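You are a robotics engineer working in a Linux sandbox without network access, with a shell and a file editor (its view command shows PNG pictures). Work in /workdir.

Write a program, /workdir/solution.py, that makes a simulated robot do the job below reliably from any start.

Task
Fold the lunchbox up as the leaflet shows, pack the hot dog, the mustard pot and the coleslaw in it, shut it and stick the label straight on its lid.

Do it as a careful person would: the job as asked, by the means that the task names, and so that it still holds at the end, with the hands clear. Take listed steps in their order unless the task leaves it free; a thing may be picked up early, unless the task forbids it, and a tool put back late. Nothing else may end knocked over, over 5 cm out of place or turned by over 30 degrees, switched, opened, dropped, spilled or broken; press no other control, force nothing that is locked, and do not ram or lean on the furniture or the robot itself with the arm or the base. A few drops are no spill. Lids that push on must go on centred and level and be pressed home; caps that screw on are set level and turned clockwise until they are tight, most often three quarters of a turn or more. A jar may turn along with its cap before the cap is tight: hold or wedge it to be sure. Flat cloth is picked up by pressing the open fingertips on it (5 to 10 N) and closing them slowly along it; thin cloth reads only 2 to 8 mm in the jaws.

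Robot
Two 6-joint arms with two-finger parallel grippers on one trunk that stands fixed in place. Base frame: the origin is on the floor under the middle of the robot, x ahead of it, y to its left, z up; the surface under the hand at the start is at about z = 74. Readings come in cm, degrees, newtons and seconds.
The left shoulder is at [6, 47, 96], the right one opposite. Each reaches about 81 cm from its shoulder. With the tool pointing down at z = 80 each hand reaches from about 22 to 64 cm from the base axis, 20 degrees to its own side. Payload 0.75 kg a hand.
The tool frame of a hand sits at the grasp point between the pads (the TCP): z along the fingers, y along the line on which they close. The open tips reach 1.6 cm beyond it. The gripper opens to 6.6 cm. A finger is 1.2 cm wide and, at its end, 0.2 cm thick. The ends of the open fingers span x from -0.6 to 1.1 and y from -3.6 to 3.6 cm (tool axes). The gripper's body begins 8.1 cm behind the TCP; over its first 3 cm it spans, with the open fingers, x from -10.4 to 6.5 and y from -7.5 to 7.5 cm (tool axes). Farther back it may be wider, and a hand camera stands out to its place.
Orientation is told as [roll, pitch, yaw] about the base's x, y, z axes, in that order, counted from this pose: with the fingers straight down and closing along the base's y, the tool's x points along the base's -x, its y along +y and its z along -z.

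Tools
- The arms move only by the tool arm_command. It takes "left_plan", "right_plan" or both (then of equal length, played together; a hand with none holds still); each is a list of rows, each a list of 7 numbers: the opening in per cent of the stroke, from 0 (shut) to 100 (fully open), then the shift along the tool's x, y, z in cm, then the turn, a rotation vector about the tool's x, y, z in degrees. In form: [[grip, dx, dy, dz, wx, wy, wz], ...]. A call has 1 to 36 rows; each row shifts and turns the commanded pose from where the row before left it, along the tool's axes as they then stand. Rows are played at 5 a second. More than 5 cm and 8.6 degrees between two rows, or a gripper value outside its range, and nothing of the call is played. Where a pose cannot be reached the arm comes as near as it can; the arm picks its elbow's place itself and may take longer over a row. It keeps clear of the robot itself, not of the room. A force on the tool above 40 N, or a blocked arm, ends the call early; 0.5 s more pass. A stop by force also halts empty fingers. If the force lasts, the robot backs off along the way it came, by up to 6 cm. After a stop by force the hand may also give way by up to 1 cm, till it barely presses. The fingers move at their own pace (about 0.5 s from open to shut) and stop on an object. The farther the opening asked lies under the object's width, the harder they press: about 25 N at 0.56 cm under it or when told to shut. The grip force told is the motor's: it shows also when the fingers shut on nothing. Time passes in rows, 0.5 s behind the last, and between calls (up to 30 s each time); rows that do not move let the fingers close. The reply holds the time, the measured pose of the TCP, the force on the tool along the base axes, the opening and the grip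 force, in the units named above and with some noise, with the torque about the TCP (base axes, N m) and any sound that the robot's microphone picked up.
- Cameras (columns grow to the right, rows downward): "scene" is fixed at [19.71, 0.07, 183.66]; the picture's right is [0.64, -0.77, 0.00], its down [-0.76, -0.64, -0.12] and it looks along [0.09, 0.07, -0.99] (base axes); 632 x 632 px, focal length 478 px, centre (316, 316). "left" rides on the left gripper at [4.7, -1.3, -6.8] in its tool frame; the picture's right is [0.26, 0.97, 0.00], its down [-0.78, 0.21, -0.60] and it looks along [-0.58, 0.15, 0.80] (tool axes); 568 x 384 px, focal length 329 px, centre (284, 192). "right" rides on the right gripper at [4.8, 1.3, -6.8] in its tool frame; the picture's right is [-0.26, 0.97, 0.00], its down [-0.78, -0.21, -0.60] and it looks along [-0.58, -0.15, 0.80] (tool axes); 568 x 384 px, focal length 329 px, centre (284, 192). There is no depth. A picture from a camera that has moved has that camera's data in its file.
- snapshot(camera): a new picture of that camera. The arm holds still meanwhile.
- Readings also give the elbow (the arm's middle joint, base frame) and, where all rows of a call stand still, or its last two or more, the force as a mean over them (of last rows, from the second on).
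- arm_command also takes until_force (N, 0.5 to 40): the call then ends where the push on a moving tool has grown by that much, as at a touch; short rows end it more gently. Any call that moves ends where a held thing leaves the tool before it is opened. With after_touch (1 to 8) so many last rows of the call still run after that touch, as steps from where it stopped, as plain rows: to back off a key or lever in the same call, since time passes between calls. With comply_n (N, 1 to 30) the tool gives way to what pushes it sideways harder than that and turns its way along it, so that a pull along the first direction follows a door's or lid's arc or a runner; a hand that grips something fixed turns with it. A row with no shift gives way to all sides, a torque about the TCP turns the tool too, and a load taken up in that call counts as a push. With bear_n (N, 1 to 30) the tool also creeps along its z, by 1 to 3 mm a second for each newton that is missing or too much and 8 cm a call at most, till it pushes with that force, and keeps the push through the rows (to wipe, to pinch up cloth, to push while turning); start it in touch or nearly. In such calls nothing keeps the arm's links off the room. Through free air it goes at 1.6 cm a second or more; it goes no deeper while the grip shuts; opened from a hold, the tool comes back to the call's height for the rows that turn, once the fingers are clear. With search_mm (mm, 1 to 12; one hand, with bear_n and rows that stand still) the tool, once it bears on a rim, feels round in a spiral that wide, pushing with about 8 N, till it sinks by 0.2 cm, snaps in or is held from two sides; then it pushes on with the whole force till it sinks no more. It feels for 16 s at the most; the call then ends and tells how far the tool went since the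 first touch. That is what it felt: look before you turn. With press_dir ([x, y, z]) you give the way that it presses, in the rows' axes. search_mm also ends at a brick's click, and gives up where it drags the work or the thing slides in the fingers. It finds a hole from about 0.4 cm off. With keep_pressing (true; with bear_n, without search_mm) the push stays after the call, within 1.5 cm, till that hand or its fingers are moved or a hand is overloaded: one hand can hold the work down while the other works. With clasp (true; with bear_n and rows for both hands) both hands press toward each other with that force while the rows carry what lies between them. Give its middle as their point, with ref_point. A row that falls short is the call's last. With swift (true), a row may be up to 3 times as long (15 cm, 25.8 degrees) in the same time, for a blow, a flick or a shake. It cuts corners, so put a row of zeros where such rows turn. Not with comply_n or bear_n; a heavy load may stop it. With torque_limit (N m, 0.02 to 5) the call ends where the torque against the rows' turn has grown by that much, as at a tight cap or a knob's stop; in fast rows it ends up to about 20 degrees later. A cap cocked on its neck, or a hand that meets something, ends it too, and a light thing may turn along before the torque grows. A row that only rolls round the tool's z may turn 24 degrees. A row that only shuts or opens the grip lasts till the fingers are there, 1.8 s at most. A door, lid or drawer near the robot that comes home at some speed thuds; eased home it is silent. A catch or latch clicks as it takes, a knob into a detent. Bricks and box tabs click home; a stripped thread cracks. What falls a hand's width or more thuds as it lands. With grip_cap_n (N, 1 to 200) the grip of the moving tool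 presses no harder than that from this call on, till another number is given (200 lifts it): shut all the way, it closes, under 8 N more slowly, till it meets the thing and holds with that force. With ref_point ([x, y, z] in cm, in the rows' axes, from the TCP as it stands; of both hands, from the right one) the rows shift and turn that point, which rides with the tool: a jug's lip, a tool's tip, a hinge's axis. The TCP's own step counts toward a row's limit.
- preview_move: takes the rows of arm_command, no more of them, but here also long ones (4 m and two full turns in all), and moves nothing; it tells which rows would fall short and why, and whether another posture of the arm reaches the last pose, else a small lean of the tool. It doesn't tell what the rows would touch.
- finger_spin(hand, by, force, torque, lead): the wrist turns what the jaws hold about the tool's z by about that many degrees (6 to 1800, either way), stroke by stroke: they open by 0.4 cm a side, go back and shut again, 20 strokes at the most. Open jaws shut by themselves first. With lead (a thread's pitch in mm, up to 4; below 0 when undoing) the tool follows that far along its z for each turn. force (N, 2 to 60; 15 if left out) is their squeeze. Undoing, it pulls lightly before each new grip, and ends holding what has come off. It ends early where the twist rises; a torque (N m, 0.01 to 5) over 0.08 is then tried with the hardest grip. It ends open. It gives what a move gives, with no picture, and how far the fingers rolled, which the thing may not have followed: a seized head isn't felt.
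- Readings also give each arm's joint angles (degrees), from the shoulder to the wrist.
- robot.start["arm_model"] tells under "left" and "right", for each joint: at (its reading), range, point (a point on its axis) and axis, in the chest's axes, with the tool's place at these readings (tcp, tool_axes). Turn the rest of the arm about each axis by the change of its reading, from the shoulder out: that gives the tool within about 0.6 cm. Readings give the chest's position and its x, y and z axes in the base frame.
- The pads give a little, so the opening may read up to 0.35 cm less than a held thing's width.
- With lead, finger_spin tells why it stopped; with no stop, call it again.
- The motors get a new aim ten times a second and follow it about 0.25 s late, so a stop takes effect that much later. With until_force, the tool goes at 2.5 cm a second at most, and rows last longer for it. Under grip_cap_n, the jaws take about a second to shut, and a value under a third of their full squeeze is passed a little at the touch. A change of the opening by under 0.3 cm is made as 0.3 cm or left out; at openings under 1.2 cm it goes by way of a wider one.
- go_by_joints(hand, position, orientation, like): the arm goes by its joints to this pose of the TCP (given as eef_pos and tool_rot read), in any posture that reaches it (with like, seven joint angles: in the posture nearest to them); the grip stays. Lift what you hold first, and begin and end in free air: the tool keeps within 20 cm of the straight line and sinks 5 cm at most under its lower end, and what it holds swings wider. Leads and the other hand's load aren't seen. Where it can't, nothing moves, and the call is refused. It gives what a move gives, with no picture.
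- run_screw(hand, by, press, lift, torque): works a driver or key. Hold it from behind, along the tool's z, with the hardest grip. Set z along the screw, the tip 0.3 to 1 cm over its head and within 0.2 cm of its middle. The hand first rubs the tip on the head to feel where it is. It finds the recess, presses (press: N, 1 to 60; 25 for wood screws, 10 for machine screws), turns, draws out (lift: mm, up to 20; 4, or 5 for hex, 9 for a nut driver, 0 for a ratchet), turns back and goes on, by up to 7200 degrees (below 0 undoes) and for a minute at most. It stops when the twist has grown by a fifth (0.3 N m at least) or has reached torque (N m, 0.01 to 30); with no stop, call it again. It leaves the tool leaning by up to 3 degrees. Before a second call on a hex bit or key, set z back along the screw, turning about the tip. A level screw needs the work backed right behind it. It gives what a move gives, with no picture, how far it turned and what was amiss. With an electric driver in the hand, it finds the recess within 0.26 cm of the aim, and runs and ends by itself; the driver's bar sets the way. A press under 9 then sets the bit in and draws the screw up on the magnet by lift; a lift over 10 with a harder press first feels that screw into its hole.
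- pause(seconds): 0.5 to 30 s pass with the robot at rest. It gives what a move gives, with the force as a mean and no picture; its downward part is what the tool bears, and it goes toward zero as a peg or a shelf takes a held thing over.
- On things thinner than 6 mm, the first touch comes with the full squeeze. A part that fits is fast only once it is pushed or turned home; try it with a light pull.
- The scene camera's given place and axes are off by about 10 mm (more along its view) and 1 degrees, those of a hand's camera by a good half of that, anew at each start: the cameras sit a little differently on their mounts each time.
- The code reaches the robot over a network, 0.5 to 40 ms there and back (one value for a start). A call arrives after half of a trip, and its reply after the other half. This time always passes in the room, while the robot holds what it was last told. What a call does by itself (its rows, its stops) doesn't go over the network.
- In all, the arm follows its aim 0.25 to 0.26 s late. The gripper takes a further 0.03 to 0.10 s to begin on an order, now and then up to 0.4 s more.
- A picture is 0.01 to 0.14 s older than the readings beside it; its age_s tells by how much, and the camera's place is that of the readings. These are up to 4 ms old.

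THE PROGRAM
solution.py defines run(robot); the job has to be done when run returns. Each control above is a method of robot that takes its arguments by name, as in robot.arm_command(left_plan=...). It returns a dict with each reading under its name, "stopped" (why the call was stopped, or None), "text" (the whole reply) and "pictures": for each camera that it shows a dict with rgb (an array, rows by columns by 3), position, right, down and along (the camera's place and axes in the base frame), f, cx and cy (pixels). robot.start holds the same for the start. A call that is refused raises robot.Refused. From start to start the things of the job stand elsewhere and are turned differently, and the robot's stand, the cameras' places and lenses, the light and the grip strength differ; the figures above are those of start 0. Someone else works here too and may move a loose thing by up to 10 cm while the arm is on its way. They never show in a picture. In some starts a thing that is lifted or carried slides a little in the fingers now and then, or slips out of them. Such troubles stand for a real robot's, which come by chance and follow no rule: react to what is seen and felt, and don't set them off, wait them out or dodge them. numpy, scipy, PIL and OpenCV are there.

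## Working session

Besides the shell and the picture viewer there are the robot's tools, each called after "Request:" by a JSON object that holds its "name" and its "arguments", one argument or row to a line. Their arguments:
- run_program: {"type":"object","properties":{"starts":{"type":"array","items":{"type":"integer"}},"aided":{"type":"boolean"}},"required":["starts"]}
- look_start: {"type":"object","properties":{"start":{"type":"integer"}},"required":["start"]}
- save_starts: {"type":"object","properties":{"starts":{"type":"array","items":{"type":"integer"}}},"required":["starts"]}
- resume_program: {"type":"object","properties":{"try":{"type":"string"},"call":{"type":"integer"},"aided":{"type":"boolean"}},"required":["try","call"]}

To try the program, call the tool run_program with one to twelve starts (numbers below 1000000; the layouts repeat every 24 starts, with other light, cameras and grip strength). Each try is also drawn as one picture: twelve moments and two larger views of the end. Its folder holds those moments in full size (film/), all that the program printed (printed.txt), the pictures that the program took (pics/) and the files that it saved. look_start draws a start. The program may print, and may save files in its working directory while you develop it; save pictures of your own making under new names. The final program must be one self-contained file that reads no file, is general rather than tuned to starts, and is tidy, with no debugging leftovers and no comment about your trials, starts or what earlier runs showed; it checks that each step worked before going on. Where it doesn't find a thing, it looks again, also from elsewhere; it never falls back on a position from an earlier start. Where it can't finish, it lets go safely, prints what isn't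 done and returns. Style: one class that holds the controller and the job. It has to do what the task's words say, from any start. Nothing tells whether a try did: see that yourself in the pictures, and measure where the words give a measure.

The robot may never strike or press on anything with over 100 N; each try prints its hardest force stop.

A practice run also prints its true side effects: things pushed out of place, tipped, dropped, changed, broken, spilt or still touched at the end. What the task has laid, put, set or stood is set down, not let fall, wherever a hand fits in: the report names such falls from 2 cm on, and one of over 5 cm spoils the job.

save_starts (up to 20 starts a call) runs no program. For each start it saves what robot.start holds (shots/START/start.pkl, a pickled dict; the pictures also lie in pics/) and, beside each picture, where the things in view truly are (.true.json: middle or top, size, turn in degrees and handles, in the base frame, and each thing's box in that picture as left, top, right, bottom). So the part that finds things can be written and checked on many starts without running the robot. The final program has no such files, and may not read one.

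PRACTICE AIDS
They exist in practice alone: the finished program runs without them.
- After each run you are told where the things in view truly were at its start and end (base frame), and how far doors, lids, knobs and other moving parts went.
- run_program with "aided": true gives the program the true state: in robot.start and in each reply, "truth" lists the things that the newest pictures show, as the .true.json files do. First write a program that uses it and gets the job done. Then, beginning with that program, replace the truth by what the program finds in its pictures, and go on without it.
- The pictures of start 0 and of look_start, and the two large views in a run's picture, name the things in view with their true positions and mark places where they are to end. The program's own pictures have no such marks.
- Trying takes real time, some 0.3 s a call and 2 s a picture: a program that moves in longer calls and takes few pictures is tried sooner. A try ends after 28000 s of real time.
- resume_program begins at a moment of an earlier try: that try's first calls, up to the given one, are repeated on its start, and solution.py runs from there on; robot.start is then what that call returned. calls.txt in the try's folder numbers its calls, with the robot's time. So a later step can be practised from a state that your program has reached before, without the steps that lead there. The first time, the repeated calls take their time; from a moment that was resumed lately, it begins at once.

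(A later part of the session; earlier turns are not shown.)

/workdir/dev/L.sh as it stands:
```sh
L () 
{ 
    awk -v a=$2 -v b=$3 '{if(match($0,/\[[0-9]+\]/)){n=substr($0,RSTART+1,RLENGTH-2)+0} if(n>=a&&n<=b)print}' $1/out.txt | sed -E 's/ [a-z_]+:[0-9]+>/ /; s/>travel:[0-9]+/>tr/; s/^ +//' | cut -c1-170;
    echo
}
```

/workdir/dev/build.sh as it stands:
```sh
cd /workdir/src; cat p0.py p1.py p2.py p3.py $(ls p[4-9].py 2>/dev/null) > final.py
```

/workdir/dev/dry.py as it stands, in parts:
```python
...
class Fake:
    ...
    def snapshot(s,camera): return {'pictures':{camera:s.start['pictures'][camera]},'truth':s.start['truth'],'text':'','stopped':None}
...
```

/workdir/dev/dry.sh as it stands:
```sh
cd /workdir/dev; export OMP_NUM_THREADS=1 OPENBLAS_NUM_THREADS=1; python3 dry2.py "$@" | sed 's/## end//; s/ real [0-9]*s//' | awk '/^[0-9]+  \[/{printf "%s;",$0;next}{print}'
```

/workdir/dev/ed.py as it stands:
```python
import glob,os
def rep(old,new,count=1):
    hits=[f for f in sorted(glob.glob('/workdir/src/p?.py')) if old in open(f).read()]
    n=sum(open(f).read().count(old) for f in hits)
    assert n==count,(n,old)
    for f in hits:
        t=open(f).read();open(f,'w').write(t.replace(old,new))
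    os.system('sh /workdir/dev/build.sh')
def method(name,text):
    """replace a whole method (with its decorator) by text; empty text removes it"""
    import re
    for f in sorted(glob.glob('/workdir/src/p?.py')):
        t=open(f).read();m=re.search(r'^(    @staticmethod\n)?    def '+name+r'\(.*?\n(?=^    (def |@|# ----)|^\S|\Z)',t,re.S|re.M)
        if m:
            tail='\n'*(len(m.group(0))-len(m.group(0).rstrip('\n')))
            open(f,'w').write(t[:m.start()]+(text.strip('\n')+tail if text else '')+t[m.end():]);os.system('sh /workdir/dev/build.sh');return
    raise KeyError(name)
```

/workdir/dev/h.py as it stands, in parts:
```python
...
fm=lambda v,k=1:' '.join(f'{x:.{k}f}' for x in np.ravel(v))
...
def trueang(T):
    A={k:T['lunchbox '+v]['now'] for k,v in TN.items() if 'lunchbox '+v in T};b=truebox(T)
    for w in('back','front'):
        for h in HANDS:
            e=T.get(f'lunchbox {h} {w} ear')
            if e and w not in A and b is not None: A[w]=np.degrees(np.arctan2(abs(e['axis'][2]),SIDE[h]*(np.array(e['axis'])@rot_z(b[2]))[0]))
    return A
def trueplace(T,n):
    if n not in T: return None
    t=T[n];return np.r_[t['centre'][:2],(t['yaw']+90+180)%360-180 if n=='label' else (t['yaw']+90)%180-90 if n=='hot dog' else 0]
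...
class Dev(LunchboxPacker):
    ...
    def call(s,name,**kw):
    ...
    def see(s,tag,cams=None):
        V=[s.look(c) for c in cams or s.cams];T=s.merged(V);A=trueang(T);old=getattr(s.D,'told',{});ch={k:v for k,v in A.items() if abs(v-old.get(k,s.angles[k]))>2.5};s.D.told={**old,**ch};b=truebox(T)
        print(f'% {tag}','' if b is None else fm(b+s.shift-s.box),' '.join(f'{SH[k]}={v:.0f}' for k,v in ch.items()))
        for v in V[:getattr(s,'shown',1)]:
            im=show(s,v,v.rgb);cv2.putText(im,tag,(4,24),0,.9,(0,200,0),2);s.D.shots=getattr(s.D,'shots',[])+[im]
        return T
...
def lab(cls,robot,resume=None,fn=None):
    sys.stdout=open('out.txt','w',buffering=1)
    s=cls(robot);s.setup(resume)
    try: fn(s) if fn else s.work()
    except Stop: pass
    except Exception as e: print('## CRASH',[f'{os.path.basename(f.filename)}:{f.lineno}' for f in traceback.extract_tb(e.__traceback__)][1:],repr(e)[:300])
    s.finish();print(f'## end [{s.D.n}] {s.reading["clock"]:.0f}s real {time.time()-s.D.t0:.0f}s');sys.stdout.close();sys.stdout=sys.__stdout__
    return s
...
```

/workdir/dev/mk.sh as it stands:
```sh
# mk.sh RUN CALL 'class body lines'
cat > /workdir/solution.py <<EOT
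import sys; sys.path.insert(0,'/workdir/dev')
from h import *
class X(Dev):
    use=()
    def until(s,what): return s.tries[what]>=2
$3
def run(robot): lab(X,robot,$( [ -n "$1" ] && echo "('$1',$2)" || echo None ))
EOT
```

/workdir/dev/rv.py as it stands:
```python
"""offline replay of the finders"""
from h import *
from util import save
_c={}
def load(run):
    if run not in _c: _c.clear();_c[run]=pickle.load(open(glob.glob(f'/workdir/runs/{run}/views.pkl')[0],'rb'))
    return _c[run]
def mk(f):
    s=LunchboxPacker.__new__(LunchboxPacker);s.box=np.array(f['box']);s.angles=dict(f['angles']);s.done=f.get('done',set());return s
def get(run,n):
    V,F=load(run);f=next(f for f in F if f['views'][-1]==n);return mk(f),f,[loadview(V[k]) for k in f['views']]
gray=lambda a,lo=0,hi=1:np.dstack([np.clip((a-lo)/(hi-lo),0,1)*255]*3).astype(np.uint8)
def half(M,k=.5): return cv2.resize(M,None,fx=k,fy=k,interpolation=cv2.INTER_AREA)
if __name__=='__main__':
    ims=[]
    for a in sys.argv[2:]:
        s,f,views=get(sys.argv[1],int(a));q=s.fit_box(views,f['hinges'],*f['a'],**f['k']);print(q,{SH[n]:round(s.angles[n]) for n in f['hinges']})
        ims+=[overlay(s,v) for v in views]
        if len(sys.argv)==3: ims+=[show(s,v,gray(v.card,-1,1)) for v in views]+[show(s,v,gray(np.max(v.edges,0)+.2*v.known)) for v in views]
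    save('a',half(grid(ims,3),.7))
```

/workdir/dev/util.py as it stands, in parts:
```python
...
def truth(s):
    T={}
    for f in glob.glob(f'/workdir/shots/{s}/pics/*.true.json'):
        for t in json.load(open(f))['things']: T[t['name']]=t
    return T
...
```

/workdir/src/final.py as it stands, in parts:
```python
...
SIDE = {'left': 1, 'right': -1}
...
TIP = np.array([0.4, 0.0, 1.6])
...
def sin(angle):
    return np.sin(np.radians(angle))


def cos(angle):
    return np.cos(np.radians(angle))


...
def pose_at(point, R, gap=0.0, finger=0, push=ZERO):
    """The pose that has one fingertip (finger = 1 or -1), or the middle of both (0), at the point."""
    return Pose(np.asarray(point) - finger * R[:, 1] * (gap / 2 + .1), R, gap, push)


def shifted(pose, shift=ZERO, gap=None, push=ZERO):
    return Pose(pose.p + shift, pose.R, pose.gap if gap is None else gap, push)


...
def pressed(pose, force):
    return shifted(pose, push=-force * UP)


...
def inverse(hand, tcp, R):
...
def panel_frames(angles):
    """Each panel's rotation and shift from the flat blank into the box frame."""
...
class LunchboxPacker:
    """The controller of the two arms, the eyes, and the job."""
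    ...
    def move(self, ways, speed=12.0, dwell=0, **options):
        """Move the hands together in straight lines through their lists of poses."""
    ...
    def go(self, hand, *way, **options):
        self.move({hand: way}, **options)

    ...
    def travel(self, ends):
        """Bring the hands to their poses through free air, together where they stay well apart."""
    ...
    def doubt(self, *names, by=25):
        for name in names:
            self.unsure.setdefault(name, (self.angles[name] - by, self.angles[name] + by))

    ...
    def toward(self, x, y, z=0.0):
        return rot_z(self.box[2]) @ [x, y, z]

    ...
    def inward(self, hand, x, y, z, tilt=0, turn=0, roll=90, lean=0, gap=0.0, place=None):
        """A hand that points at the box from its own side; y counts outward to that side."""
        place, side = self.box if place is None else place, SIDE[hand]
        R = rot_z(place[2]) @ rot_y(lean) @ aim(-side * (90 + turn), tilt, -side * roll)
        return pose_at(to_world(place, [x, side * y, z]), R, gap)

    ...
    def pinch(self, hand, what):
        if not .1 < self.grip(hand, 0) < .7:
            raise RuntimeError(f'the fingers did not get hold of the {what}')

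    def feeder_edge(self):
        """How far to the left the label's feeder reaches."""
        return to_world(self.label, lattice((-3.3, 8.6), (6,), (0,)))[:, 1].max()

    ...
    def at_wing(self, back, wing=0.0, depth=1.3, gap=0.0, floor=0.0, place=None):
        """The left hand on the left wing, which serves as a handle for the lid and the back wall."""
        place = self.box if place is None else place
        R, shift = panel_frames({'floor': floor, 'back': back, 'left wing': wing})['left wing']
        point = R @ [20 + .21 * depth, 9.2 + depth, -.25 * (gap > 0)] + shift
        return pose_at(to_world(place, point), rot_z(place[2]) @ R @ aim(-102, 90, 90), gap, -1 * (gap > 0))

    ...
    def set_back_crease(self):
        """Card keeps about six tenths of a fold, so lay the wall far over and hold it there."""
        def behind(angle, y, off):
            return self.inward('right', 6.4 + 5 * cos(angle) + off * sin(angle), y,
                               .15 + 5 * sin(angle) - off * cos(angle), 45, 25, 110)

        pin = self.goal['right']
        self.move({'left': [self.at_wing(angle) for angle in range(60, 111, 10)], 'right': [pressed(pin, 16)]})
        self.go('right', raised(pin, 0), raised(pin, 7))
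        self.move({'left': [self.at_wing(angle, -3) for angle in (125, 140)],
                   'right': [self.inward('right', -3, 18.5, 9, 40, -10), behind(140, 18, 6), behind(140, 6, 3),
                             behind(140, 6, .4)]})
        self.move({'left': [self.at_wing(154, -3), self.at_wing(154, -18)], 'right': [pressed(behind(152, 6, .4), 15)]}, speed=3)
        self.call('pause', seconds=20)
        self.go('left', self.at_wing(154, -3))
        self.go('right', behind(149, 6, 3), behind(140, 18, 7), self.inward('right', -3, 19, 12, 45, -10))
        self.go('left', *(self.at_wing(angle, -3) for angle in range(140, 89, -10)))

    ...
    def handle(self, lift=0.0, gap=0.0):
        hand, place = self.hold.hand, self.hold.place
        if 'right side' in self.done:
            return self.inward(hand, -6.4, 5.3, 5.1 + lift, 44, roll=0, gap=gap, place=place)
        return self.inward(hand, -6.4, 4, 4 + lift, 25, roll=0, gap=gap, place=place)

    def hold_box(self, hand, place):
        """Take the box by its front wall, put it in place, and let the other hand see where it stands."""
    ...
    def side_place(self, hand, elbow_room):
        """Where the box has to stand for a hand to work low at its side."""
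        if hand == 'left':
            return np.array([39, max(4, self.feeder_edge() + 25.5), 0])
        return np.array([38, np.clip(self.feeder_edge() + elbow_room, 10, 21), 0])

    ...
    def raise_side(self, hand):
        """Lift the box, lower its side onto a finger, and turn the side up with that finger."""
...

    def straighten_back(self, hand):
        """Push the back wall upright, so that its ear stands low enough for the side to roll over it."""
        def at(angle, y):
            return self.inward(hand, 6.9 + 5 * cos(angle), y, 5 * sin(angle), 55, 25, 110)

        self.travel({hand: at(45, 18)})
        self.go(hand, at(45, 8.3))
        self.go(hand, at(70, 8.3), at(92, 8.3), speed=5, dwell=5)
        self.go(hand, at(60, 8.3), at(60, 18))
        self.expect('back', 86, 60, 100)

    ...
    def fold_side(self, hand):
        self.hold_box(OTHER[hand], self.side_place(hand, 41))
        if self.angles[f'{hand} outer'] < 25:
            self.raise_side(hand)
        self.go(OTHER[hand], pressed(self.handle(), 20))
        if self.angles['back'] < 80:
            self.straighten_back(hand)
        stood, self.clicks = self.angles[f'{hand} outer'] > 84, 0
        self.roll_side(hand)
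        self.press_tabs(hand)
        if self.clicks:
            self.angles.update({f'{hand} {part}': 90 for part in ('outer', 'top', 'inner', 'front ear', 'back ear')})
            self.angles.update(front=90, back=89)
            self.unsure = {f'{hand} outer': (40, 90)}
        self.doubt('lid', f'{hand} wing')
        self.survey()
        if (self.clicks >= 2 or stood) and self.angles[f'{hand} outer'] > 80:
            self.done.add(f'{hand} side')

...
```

```bash
cd /workdir/dev; cat > tl.py <<'EOF'
"""tl.py 'B lW' runs: timeline of true angles"""
from rv import *
inv={v:k for k,v in SH.items()}
for d in sorted(sum((glob.glob(f'/workdir/runs/{p}*/views.pkl') for p in sys.argv[2:]),[])):
    run=d.split('/')[-2];V,F=load(run)
    for a in sys.argv[1].split():
        o=[];last=0
        for n in sorted(V):
            x=trueang(V[n]['T']).get(inv[a])
            if x is not None and abs(x-last)>.9: o.append(f'{n}:{x:.0f}');last=x
        print(run,a,' '.join(o))
EOF
python3 tl.py 'B F' 098_start[578] 083_start14 083_start23
cat > ../solution.py <<'EOF'
import sys; sys.path.insert(0,'/workdir/dev')
from h import *
def fn(s):
    hand='left'
    def at(angle,y): return s.inward(hand,6.9+5*cos(angle),y,5*sin(angle),55,25,110)
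    def B():
        A=trueang({t['name']:t for t in s.robot.snapshot(camera='scene')['truth']});return f"{A.get('back',0):.1f}"
    s.hold_box('right',s.side_place(hand,41));s.raise_side(hand);s.go('right',pressed(s.handle(),20))
    s.travel({hand:at(45,18)});s.go(hand,at(45,8.3));print('@@ start',B())
    for a,t in ((86,1),(92,1),(98,1),(104,1),(104,20),(110,1)):
        s.go(hand,at(70,8.3),at(a,8.3),speed=5);s.call('pause',seconds=t);b=B();F=s.reading['left_force']
        s.go(hand,at(60,8.3));c=B();s.call('pause',seconds=6);d=B();s.call('pause',seconds=20);print('@@',a,t,'held',b,F,'released',c,d,B())
def run(robot): lab(Dev,robot,('098_start5',199),fn);os.system('grep -E "@@|CRASH" out.txt')
EOF
```

```text
083_start14 B 96:46 106:80 129:78 150:71 203:88 236:89 335:91 346:90
083_start14 F 116:23 129:88 137:90 155:88 162:90
083_start23 B 107:44 117:80 127:79 161:70 211:82
083_start23 F 127:22 140:89 148:90
098_start5 B 117:46 127:91 137:88 158:87 172:79 198:77 225:71 257:83
098_start5 F 137:22 150:88 158:90
098_start7 B 117:46 127:90 137:87 172:78 198:77 225:72 233:74
098_start7 F 137:22 150:88 158:90 177:88 184:89 225:88 233:89
098_start8 B 128:45 138:89 148:86 169:84 183:75 209:76 238:72
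098_start8 F 148:24 161:88 169:89
```

Request:
{"name": "resume_program", "arguments": {
  "try": "098_start5",
  "call": 199,
  "aided": true
}}

```text
start 5: the program ran to its end; ended at 604 s after 68 calls; force stops 0; side effects: lunch box front is still touched; picture: runs/107_start5/film.png
truly, at the start (base frame, cm): lunchbox middle [28.4, 3.4, 74.1], turned -85.0 degrees; hot dog middle [28.0, 33.9, 75.8], turned -180.0 degrees; lunchbox inside top [28.8, 3.4, 74.3], turned -85.0 degrees; mustard pot middle [44.0, 47.1, 75.3], turned 131.0 degrees; coleslaw middle [42.8, 35.3, 75.7], turned 57.0 degrees; label middle [31.0, -33.8, 81.5], turned -111.0 degrees; lunchbox right outer wall middle [29.6, -10.1, 74.1], turned to 0.0 degrees (shut 90.0, open 0.0); lunchbox front wall middle [18.9, 2.6, 74.1], turned to 0.0 degrees (shut 90.0, open 0.0); lunchbox back wall middle [37.9, 4.2, 74.1], turned to -0.0 degrees (shut 90.0, open 0.0); lunchbox right wall top middle [29.9, -13.5, 74.1], turned to 0.0 degrees (shut 90.0, open 0.0); lunchbox right front ear middle [20.1, -10.2, 74.1], turned to -0.0 degrees (shut 90.0, open 0.0); lunchbox right back ear middle [38.9, -8.6, 74.1], turned to 0.0 degrees (shut 90.0, open 0.0); lunchbox left inner wall middle [26.6, 23.7, 74.1], turned to 0.0 degrees (shut 90.0, open 0.0); lunchbox right inner wall middle [30.2, -16.9, 74.1], turned to 0.0 degrees (shut 90.0, open 0.0); lunchbox left back ear middle [36.7, 17.0, 74.1], turned to 0.0 degrees (shut 90.0, open 0.0); lunchbox left wall top middle [26.9, 20.3, 74.1], turned to 0.0 degrees (shut 90.0, open 0.0)
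truly, at the end (base frame, cm): lunchbox middle [38.8, 3.4, 74.2], turned -88.0 degrees; hot dog middle [58.5, 45.6, 75.8], turned -180.0 degrees; lunchbox inside top [39.2, 3.4, 74.3], turned -88.0 degrees; coleslaw middle [34.8, 45.6, 75.7], turned 57.0 degrees; label middle [31.0, -33.8, 81.5], turned -111.0 degrees; lunchbox front wall middle [32.4, 3.1, 77.3], turned to 90.1 degrees (shut 90.0, open 0.0); lunchbox right front ear middle [35.6, -7.1, 77.2], turned to 83.9 degrees (shut 90.0, open 0.0); lunchbox left back ear middle [41.9, 13.6, 77.1], turned to 87.2 degrees (shut 90.0, open 0.0); lunchbox left lid wing middle [44.1, 15.0, 86.8], turned to 12.0 degrees (shut 90.0, open 0.0); lunchbox back wall middle [45.2, 3.6, 77.3], turned to 90.9 degrees (shut 90.0, open 0.0); lunchbox right back ear middle [42.7, -6.8, 77.1], turned to 83.6 degrees (shut 90.0, open 0.0); lunchbox left outer wall middle [38.4, 16.1, 76.2], turned to 39.4 degrees (shut 90.0, open 0.0); lunchbox right outer wall middle [39.3, -10.1, 74.2], turned to 0.5 degrees (shut 90.0, open 0.0); lunchbox lid middle [45.0, 3.6, 86.7], turned to 0.1 degrees (shut 90.0, open 0.0); lunchbox left wall top middle [38.3, 18.8, 78.4], turned to 1.1 degrees (shut 90.0, open 0.0); lunchbox left inner wall middle [38.2, 21.4, 80.7], turned to 1.1 degrees (shut 90.0, open 0.0)
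truly, parts that move: lunchbox right outer wall turns from 90 (shut) to 0 (open) degrees: 0 at the start, 0 to 1.2 on the way, 0.5 at the end; lunchbox front wall turns from 90 (shut) to 0 (open) degrees: 0 at the start, 0 to 92.1 on the way, 90.1 at the end; lunchbox back wall turns from 90 (shut) to 0 (open) degrees: -0 at the start, -0 to 92.1 on the way, 90.9 at the end; lunchbox right wall top turns from 90 (shut) to 0 (open) degrees: 0 at the start, 0 to 0.3 on the way, 0.3 at the end; lunchbox right front ear turns from 90 (shut) to 0 (open) degrees: -0 at the start, -0 to 84.1 on the way, 83.9 at the end; lunchbox right back ear turns from 90 (shut) to 0 (open) degrees: 0 at the start, 0 to 83.9 on the way, 83.6 at the end; lunchbox left inner wall turns from 90 (shut) to 0 (open) degrees: 0 at the start, 0 to 5.8 on the way, 1.1 at the end; lunchbox right inner wall turns from 90 (shut) to 0 (open) degrees: 0 at the start, 0 to 0 on the way, 0 at the end
@@ start 77.4
@@ 86 1 held 87.9 [15.4, -5.7, -6.5] released 87.9 87.9 87.9
@@ 92 1 held 90.9 [16.0, -4.6, -6.6] released 90.9 90.9 90.9
@@ 98 1 held 92.1 [16.1, -5.0, -5.4] released 91.1 91.1 91.0
@@ 104 1 held 92.1 [17.0, -3.7, -5.8] released 90.9 90.9 90.9
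@@ 104 20 held 92.1 [5.9, -0.9, -3.2] released 91.1 91.0 91.0
@@ 110 1 held 92.1 [17.9, -4.7, -5.8] released 91.0 91.0 90.9
```

```bash
cd /workdir/dev; python3 - <<'EOF'
from ed import *
rep("self.move({'left': [self.at_wing(154, -3), self.at_wing(154, -18)], 'right'","self.move({'left': [self.at_wing(154, -6)], 'right'")
rep("""        self.go('left', self.at_wing(154, -3))
""","")
method('straighten_back','''
    def square_lid(self, hand):
        """Stand the lid up by its wing: the back ear has to lie low, and the wing out of the side's way."""
        def at(back, wing, depth=1.3, gap=0.0):
            R, shift = panel_frames({'back': back, 'left wing': wing})['left wing']
            return self.inward(hand, *(R @ [19.5, 9.2 + depth, 0] + shift), 62, -min(wing, 10), 0, gap=gap)

        back, wing = self.angles['back'] + .5 * self.angles['lid'], self.angles[f'{hand} wing']
        outward = self.toward(0, 7 * SIDE[hand], 2)
        self.travel({hand: shifted(at(back, wing, 2.5, STROKE), outward)})
        self.go(hand, at(back, wing, 2.5, STROKE), at(back, min(wing, 10), gap=4), at(85, 0), speed=6)
        self.pinch(hand, 'wing')
        self.angles.update({'back': 87, 'lid': 0, f'{hand} wing': -5})
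        self.doubt('back', 'lid', f'{hand} wing')
        self.go(hand, at(87, -28), dwell=5)
        self.go(hand, at(87, -8), *[at(87, -8, gap=5)] * 3, shifted(at(87, -8, gap=5), outward), speed=8)
''')
rep("""        if self.angles['back'] < 80:
            self.straighten_back(hand)
""","""        self.square_lid(hand)
""")
EOF
sh dry.sh 5 7 2>&1 | tail -8
cat > /tmp/body.txt <<'EOF'
    cams=('left','scene');shown=1
    def roll_side(s,hand):
        s.D.told={k:0 for k in s.angles};s.see('squared');super().roll_side(hand)
    def press_tabs(s,hand):
        def at(y,z,tilt,gap,push=0,down=0):
            p=s.inward(hand,-1,y,z,tilt,lean=-18);return pose_at(p.p,p.R,gap,-SIDE[hand],s.toward(0,SIDE[hand]*push,-down))
        s.see('start')
        for push in (4,8,14):
            s.go(hand,at(9.0,3,-7,2.4),speed=4);s.see('up')
            s.go(hand,at(9.5,3,-7,1.8,push),speed=4);s.see('in')
            s.go(hand,at(9.5,2,-7,1.8,push,push),speed=2);s.see('mid')
            s.go(hand,at(9.5,.7,-7,1.8,push,push),speed=2);s.see('down')
            if s.clicks>=2: break
        raise Stop
EOF
sh mk.sh 098_start5 219 "$(cat /tmp/body.txt)"
```

```text
5 While trying to pack the hot dog: the hot dog is not in the box | Not done: pack the hot dog, pack the coleslaw, pack the mustard pot, fold the right wing, fold the left wing, fold the tuck flap, shut the lid, stick  |  [295] 704s
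7 While trying to lock the right side: the right arm would be at the end of a joint | Not done: lock the right side, pack the hot dog, pack the coleslaw, pack the mustard pot, fold the right wing, fold the left wing, fold the tuck flap, |  [226] 547s
fold_back>set_back_crease:1292/l/body/table x2 5:-0.0 7:-0.0
fold_back>set_back_crease:1295/l/body/table x2 5:0.9 7:0.9
fold_front:1326/l/roll x2 5:7.2 7:7.2
fold_front:1326/L-R x2 5:1.2 7:1.2
fold_front:1328/L-R x2 5:1.3 7:1.3
```

Request:
{"name": "resume_program", "arguments": {
  "try": "098_start5",
  "call": 219,
  "aided": true
}}

```text
start 5: the program ran to its end; ended at 448 s after 19 calls; force stops 1, the hardest at 40 N; side effects: lunch box front is still touched; lunch box left dust is still touched; picture: runs/108_start5/film.png
truly, at the start (base frame, cm): lunchbox middle [28.4, 3.4, 74.1], turned -85.0 degrees; hot dog middle [28.0, 33.9, 75.8], turned -180.0 degrees; lunchbox inside top [28.8, 3.4, 74.3], turned -85.0 degrees; mustard pot middle [44.0, 47.1, 75.3], turned 131.0 degrees; coleslaw middle [42.8, 35.3, 75.7], turned 57.0 degrees; label middle [31.0, -33.8, 81.5], turned -111.0 degrees; lunchbox right outer wall middle [29.6, -10.1, 74.1], turned to 0.0 degrees (shut 90.0, open 0.0); lunchbox front wall middle [18.9, 2.6, 74.1], turned to 0.0 degrees (shut 90.0, open 0.0); lunchbox back wall middle [37.9, 4.2, 74.1], turned to -0.0 degrees (shut 90.0, open 0.0); lunchbox right wall top middle [29.9, -13.5, 74.1], turned to 0.0 degrees (shut 90.0, open 0.0); lunchbox right front ear middle [20.1, -10.2, 74.1], turned to -0.0 degrees (shut 90.0, open 0.0); lunchbox right back ear middle [38.9, -8.6, 74.1], turned to 0.0 degrees (shut 90.0, open 0.0); lunchbox left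 inner wall middle [26.6, 23.7, 74.1], turned to 0.0 degrees (shut 90.0, open 0.0); lunchbox right inner wall middle [30.2, -16.9, 74.1], turned to 0.0 degrees (shut 90.0, open 0.0); lunchbox left back ear middle [36.7, 17.0, 74.1], turned to 0.0 degrees (shut 90.0, open 0.0); lunchbox left wall top middle [26.9, 20.3, 74.1], turned to 0.0 degrees (shut 90.0, open 0.0)
truly, at the end (base frame, cm): lunchbox middle [38.9, 3.9, 74.2], turned -90.0 degrees; hot dog middle [58.5, 45.6, 75.8], turned -180.0 degrees; lunchbox inside top [39.3, 3.9, 74.3], turned -90.0 degrees; coleslaw middle [34.8, 45.6, 75.7], turned 57.0 degrees; label middle [31.0, -33.8, 81.5], turned -111.0 degrees; lunchbox left lid wing middle [45.4, 14.5, 87.0], turned to 53.0 degrees (shut 90.0, open 0.0); lunchbox front wall middle [32.5, 3.8, 77.3], turned to 89.1 degrees (shut 90.0, open 0.0); lunchbox right front ear middle [35.4, -6.4, 77.2], turned to 83.9 degrees (shut 90.0, open 0.0); lunchbox left inner wall middle [38.8, 17.4, 82.2], turned to 48.8 degrees (shut 90.0, open 0.0); lunchbox lid middle [47.3, 3.9, 86.6], turned to -0.1 degrees (shut 90.0, open 0.0); lunchbox left back ear middle [42.9, 14.2, 77.6], turned to 83.7 degrees (shut 90.0, open 0.0); lunchbox right back ear middle [43.0, -6.4, 77.6], turned to 83.7 degrees (shut 90.0, open 0.0); lunchbox right outer wall middle [39.0, -9.6, 74.2], turned to 0.5 degrees (shut 90.0, open 0.0); lunchbox tuck flap middle [48.7, 3.9, 95.5], turned to 0.0 degrees (shut 90.0, open 0.0); lunchbox back wall middle [45.8, 3.9, 77.3], turned to 80.9 degrees (shut 90.0, open 0.0); lunchbox left outer wall middle [38.8, 16.4, 76.5], turned to 46.8 degrees (shut 90.0, open 0.0)
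truly, parts that move: lunchbox right outer wall turns from 90 (shut) to 0 (open) degrees: 0 at the start, 0 to 0.5 on the way, 0.5 at the end; lunchbox front wall turns from 90 (shut) to 0 (open) degrees: 0 at the start, 0 to 89.2 on the way, 89.1 at the end; lunchbox back wall turns from 90 (shut) to 0 (open) degrees: -0 at the start, -0 to 80.9 on the way, 80.9 at the end; lunchbox right wall top turns from 90 (shut) to 0 (open) degrees: 0 at the start, 0 to 0.3 on the way, 0.3 at the end; lunchbox right front ear turns from 90 (shut) to 0 (open) degrees: -0 at the start, -0 to 84 on the way, 83.9 at the end; lunchbox right back ear turns from 90 (shut) to 0 (open) degrees: 0 at the start, 0 to 83.8 on the way, 83.7 at the end; lunchbox left inner wall turns from 90 (shut) to 0 (open) degrees: 0 at the start, 0 to 94 on the way, 48.8 at the end; lunchbox right inner wall turns from 90 (shut) to 0 (open) degrees: 0 at the start, 0 to 0 on the way, 0 at the end
```

```bash
cd /workdir/runs; . ../dev/L.sh; L 108_start5 234 300
```

```text
* fit[234] q0.35 true(38.9 4.2 0.2) err(0.1 -0.1 -0.2) Lid~-0(+6)
[235] 440.2 fold_side:1490 R(-6.6 -4.1 3.9) e(-2 -0 -1) F(-2 -2 22) g0.22
[236] 444.0 square_lid:1431>tr L(10.1 18.8 14.6) e(-0 1 -2) F(2 1 3) g6.60
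[237] 447.0 square_lid:1432 L(7.7 10.6 13.3) e(2 1 1) F(-2 -0 -7) g0.00
[238] 448.3 square_lid:1433>pinch:1043>grip:491 L(7.7 10.6 13.4) e(2 1 2) F(0 -1 -7) g0.00
While trying to lock the left side: the fingers did not get hold of the wing
## [238] 448s lock the left side
## end [238] 448s real 37s
```

```bash
cd /workdir/dev; cat > /tmp/a.py <<'EOF'
import sys; sys.path.insert(0,'/workdir/dev')
from h import *
s=LunchboxPacker.__new__(LunchboxPacker)
for hand,boxes in (('right',((38,10,0),(38,21,0))),('left',((39,4,0),))):
  for b in boxes:
    s.box=np.array(b,float)
    for tilt in (62,50,42):
        o=[]
        for back,wing,out in ((75,10,7),(87,0,0),(87,-28,0),(87,-8,7)):
            R,shift=panel_frames({'back':back,'left wing':wing})['left wing']
            p=shifted(s.inward(hand,*(R@[19.5,10.5,0]+shift),tilt,-wing,0),s.toward(0,out*SIDE[hand],out*.3))
            o.append(fm(inverse(hand,p.p-p.R@TIP,p.R)[2:],0))
        print(hand,b,tilt,' | '.join(o))
EOF
python3 /tmp/a.py; cat dry2.py | head -80
```

```text
right (38, 10, 0) 62 99 89 44 -119 | 87 84 46 -115 | 50 64 78 -104 | 90 75 60 -116
right (38, 10, 0) 50 93 65 40 -95 | 81 61 44 -92 | 48 51 77 -96 | 86 59 56 -101
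right (38, 10, 0) 42 88 47 42 -77 | 76 46 46 -77 | 45 43 77 -90 | 82 47 56 -90
"""kinematic dry run: python3 dry2.py START..."""
from h import *
from util import start,truth,boxpose
class Fake:
    class Refused(Exception): pass
    def __init__(s,n): s.start=start(n);s.T=truth(n);s.job=None;s.t=0
    def rep(s):
        j=s.job;r=dict(s.start);r['text']='';r['clock']=round(s.t,1)
        for h in HANDS:
            a=j.wanted[h];r[h+'_eef_pos']=forward(h,a)[0];r[h+'_joint angles']=np.insert(a*JOINT_SIGN[h],2,0);r[h+'_finger_gap']=max(j.goal[h].gap,j.width if h=='left' and j.carried else .25)
        return r
    def arm_command(s,**kw):
        for h in HANDS:
            for row in kw.get(h+'_plan',[]): assert np.linalg.norm(row[1:4])<=5 and np.linalg.norm(row[4:])<=8.6,(h,row)
        s.t+=.5+.2*len(kw.get('left_plan') or kw['right_plan']);return s.rep()
    def go_by_joints(s,**kw): s.t+=2;return s.rep()
    def pause(s,seconds): s.t+=seconds;return s.rep()
PARTS=['f','f','rail','motor','d405','neck','cam']
class Dry(Dev):
    width=0
    def look(s,name): return SimpleNamespace(name=name,T={},n=0)
    def spot_blank(s,*a): return boxpose(s.robot.T),900
    def trace_blank(s,v,*a): return v.name!='scene'
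    def fit_arms(s,v): pass
    def calibrate(s): LunchboxPacker.calibrate(s)
    def fit_box(s,views,hinges,*a,**k):
        if list(hinges)==['left wing']: s.angles['left wing']=25
        return .5
    def find_food(s,views,name,*a,**k): return s.food.get(name,trueplace(s.robot.T,name))
    def find_label(s,*a,**k): return trueplace(s.robot.T,'label')
    def pick(s,name,*a): s.width=FOOD[name][1]-.4;return super().pick(name,*a)
    def roll_side(s,h): super().roll_side(h);s.clicks=2
    def play(s,tracks,**kw):
        n=max(map(len,tracks.values()));T=s.robot.T
        B={**FURNITURE,**{k:food_block(k,s.food.get(k,trueplace(T,k))) for k in FOOD if k not in s.done}};L=trueplace(T,'label')
        B['feeder']=block_at((*to_world(L,[2.66,0,0])[:2],L[2]),(11.8,12,LABEL_HEIGHT));B['label']=block_at(L,(11.4,7.6,.1),LABEL_HEIGHT)
        st=[f.name for f in traceback.extract_stack() if f.filename.endswith('final.py') and f.name not in('work','attempt','move','play','go')];where='>'.join(st[-3:])+':%d'%[f.lineno for f in traceback.extract_stack() if f.name==st[-1]][-1];card=s.card_blocks()
        def note(k,d,lim):
            if d<lim: s.worst[(where,*k)]=min(round(d,1),s.worst.get((where,*k),9))
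        for i in list(range(0,n,2))+[n-1]:
            P={h:tracks[h][min(i,len(tracks[h])-1)] if h in tracks else s.goal[h] for h in HANDS};H={h:hand_points(h,P[h]) for h in HANDS}
            for h in tracks:
                j=s.solve(h,P[h]);note((h[0],'elbow'),j[2],30);note((h[0],'roll'),172-max(abs(j[3]),abs(j[5])),8)
                cut=HAND_SHAPE[h][2][1];pts=arm_chain(h,j)[2];arm=np.linspace(pts[2],pts[3],12)
                for b,K in B.items():
                    if not(b in FOOD and (s.carried or norm(K.centre[:2]-P[h].p[:2])<2.5)) and b!='table' and 'label' not in where and 'push_hot' not in where: note((h[0],'f',b),block_distance(K,H[h][:cut]),.8)
                    note((h[0],'body',b),block_distance(K,H[h][cut:]),1);note((h[0],'arm',b),block_distance(K,arm)-3.5,1)
                if st[-1]=='travel': note((h[0],'card'),s.clearance(H[h],card),.5) if 2<i<n-2 else 0
            note(('L-R',),cKDTree(H['left']).query(H['right'],distance_upper_bound=3)[0].min(),1.5)
        super().play(tracks,**kw)
def one(n):
    os.makedirs(f'/tmp/dry/{n}',exist_ok=True);os.chdir(f'/tmp/dry/{n}');f=Fake(n)
    def fn(s): f.job=s;s.worst={};s.work()
    s=lab(Dry,f,None,fn);o=open('out.txt').read().split('\n')
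    return n,list(dict.fromkeys(l for l in o if l.startswith(('While','Not','## CRASH','## end')))),s.worst
if __name__=='__main__':
    from multiprocessing import Pool
    N=[int(a) for a in sys.argv[1:]] or range(24);W={}
    for n,l,w in Pool(2).imap(one,N):
        print(n,' | '.join(x[:150] for x in l),flush=True)
        for k,v in w.items(): W.setdefault(k,[]).append((v,n))
    for k,v in W.items(): print('/'.join(k),f'x{len(v)}',' '.join(f'{n}:{d}' for d,n in sorted(v)[:5]))Traceback (most recent call last):
  File "/tmp/a.py", line 12, in <module>
    o.append(fm(inverse(hand,p.p-p.R@TIP,p.R)[2:],0))
                ~~~~~~~^^^^^^^^^^^^^^^^^^^^^^
  File "/workdir/src/final.py", line 149, in inverse
    raise ValueError(f'the {hand} arm cannot reach that far')
ValueError: the right arm cannot reach that far
```

```bash
cd /workdir/dev; sed -i 's/(87,-28,0),/(87,-8,0),/; s/(62,50,42)/(62,70)/' /tmp/a.py; python3 /tmp/a.py; python3 - <<'EOF'
from h import *
from util import truth
s=LunchboxPacker.__new__(LunchboxPacker)
o=[]
for n in range(24):
    s.label=trueplace(truth(n),'label');o.append(f'{n}:{s.feeder_edge():.0f}@{s.label[0]:.0f}')
print(*o)
EOF
```

```text
right (38, 10, 0) 62 99 89 44 -119 | 87 84 46 -115 | 79 76 55 -111 | 90 75 60 -116
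right (38, 10, 0) 70 101 102 50 -132 | 89 96 52 -127 | 81 87 59 -121 | 91 84 65 -125
right (38, 21, 0) 62 80 84 35 -105 | 61 74 41 -94 | 50 68 51 -91 | 70 73 54 -103
right (38, 21, 0) 70 84 102 39 -122 | 65 90 43 -110 | 54 82 52 -104 | 73 85 56 -113
left (39, 4, 0) 62 108 -81 57 127 | 102 -80 58 126 | 95 -73 65 124 | 99 -68 72 126
left (39, 4, 0) 70 110 -90 63 136 | 104 -89 64 135 | 96 -81 70 131 | 100 -75 77 132
0:-21@29 1:-26@42 2:-22@35 3:-20@34 4:-29@43 5:-27@31 6:-27@34 7:-23@46 8:-22@33 9:-19@29 10:-27@42 11:-23@39 12:-26@45 13:-20@34 14:-19@44 15:-20@28 16:-24@36 17:-26@44 18:-23@24 19:-26@43 20:-19@37 21:-27@35 22:-24@33 23:-20@39
```

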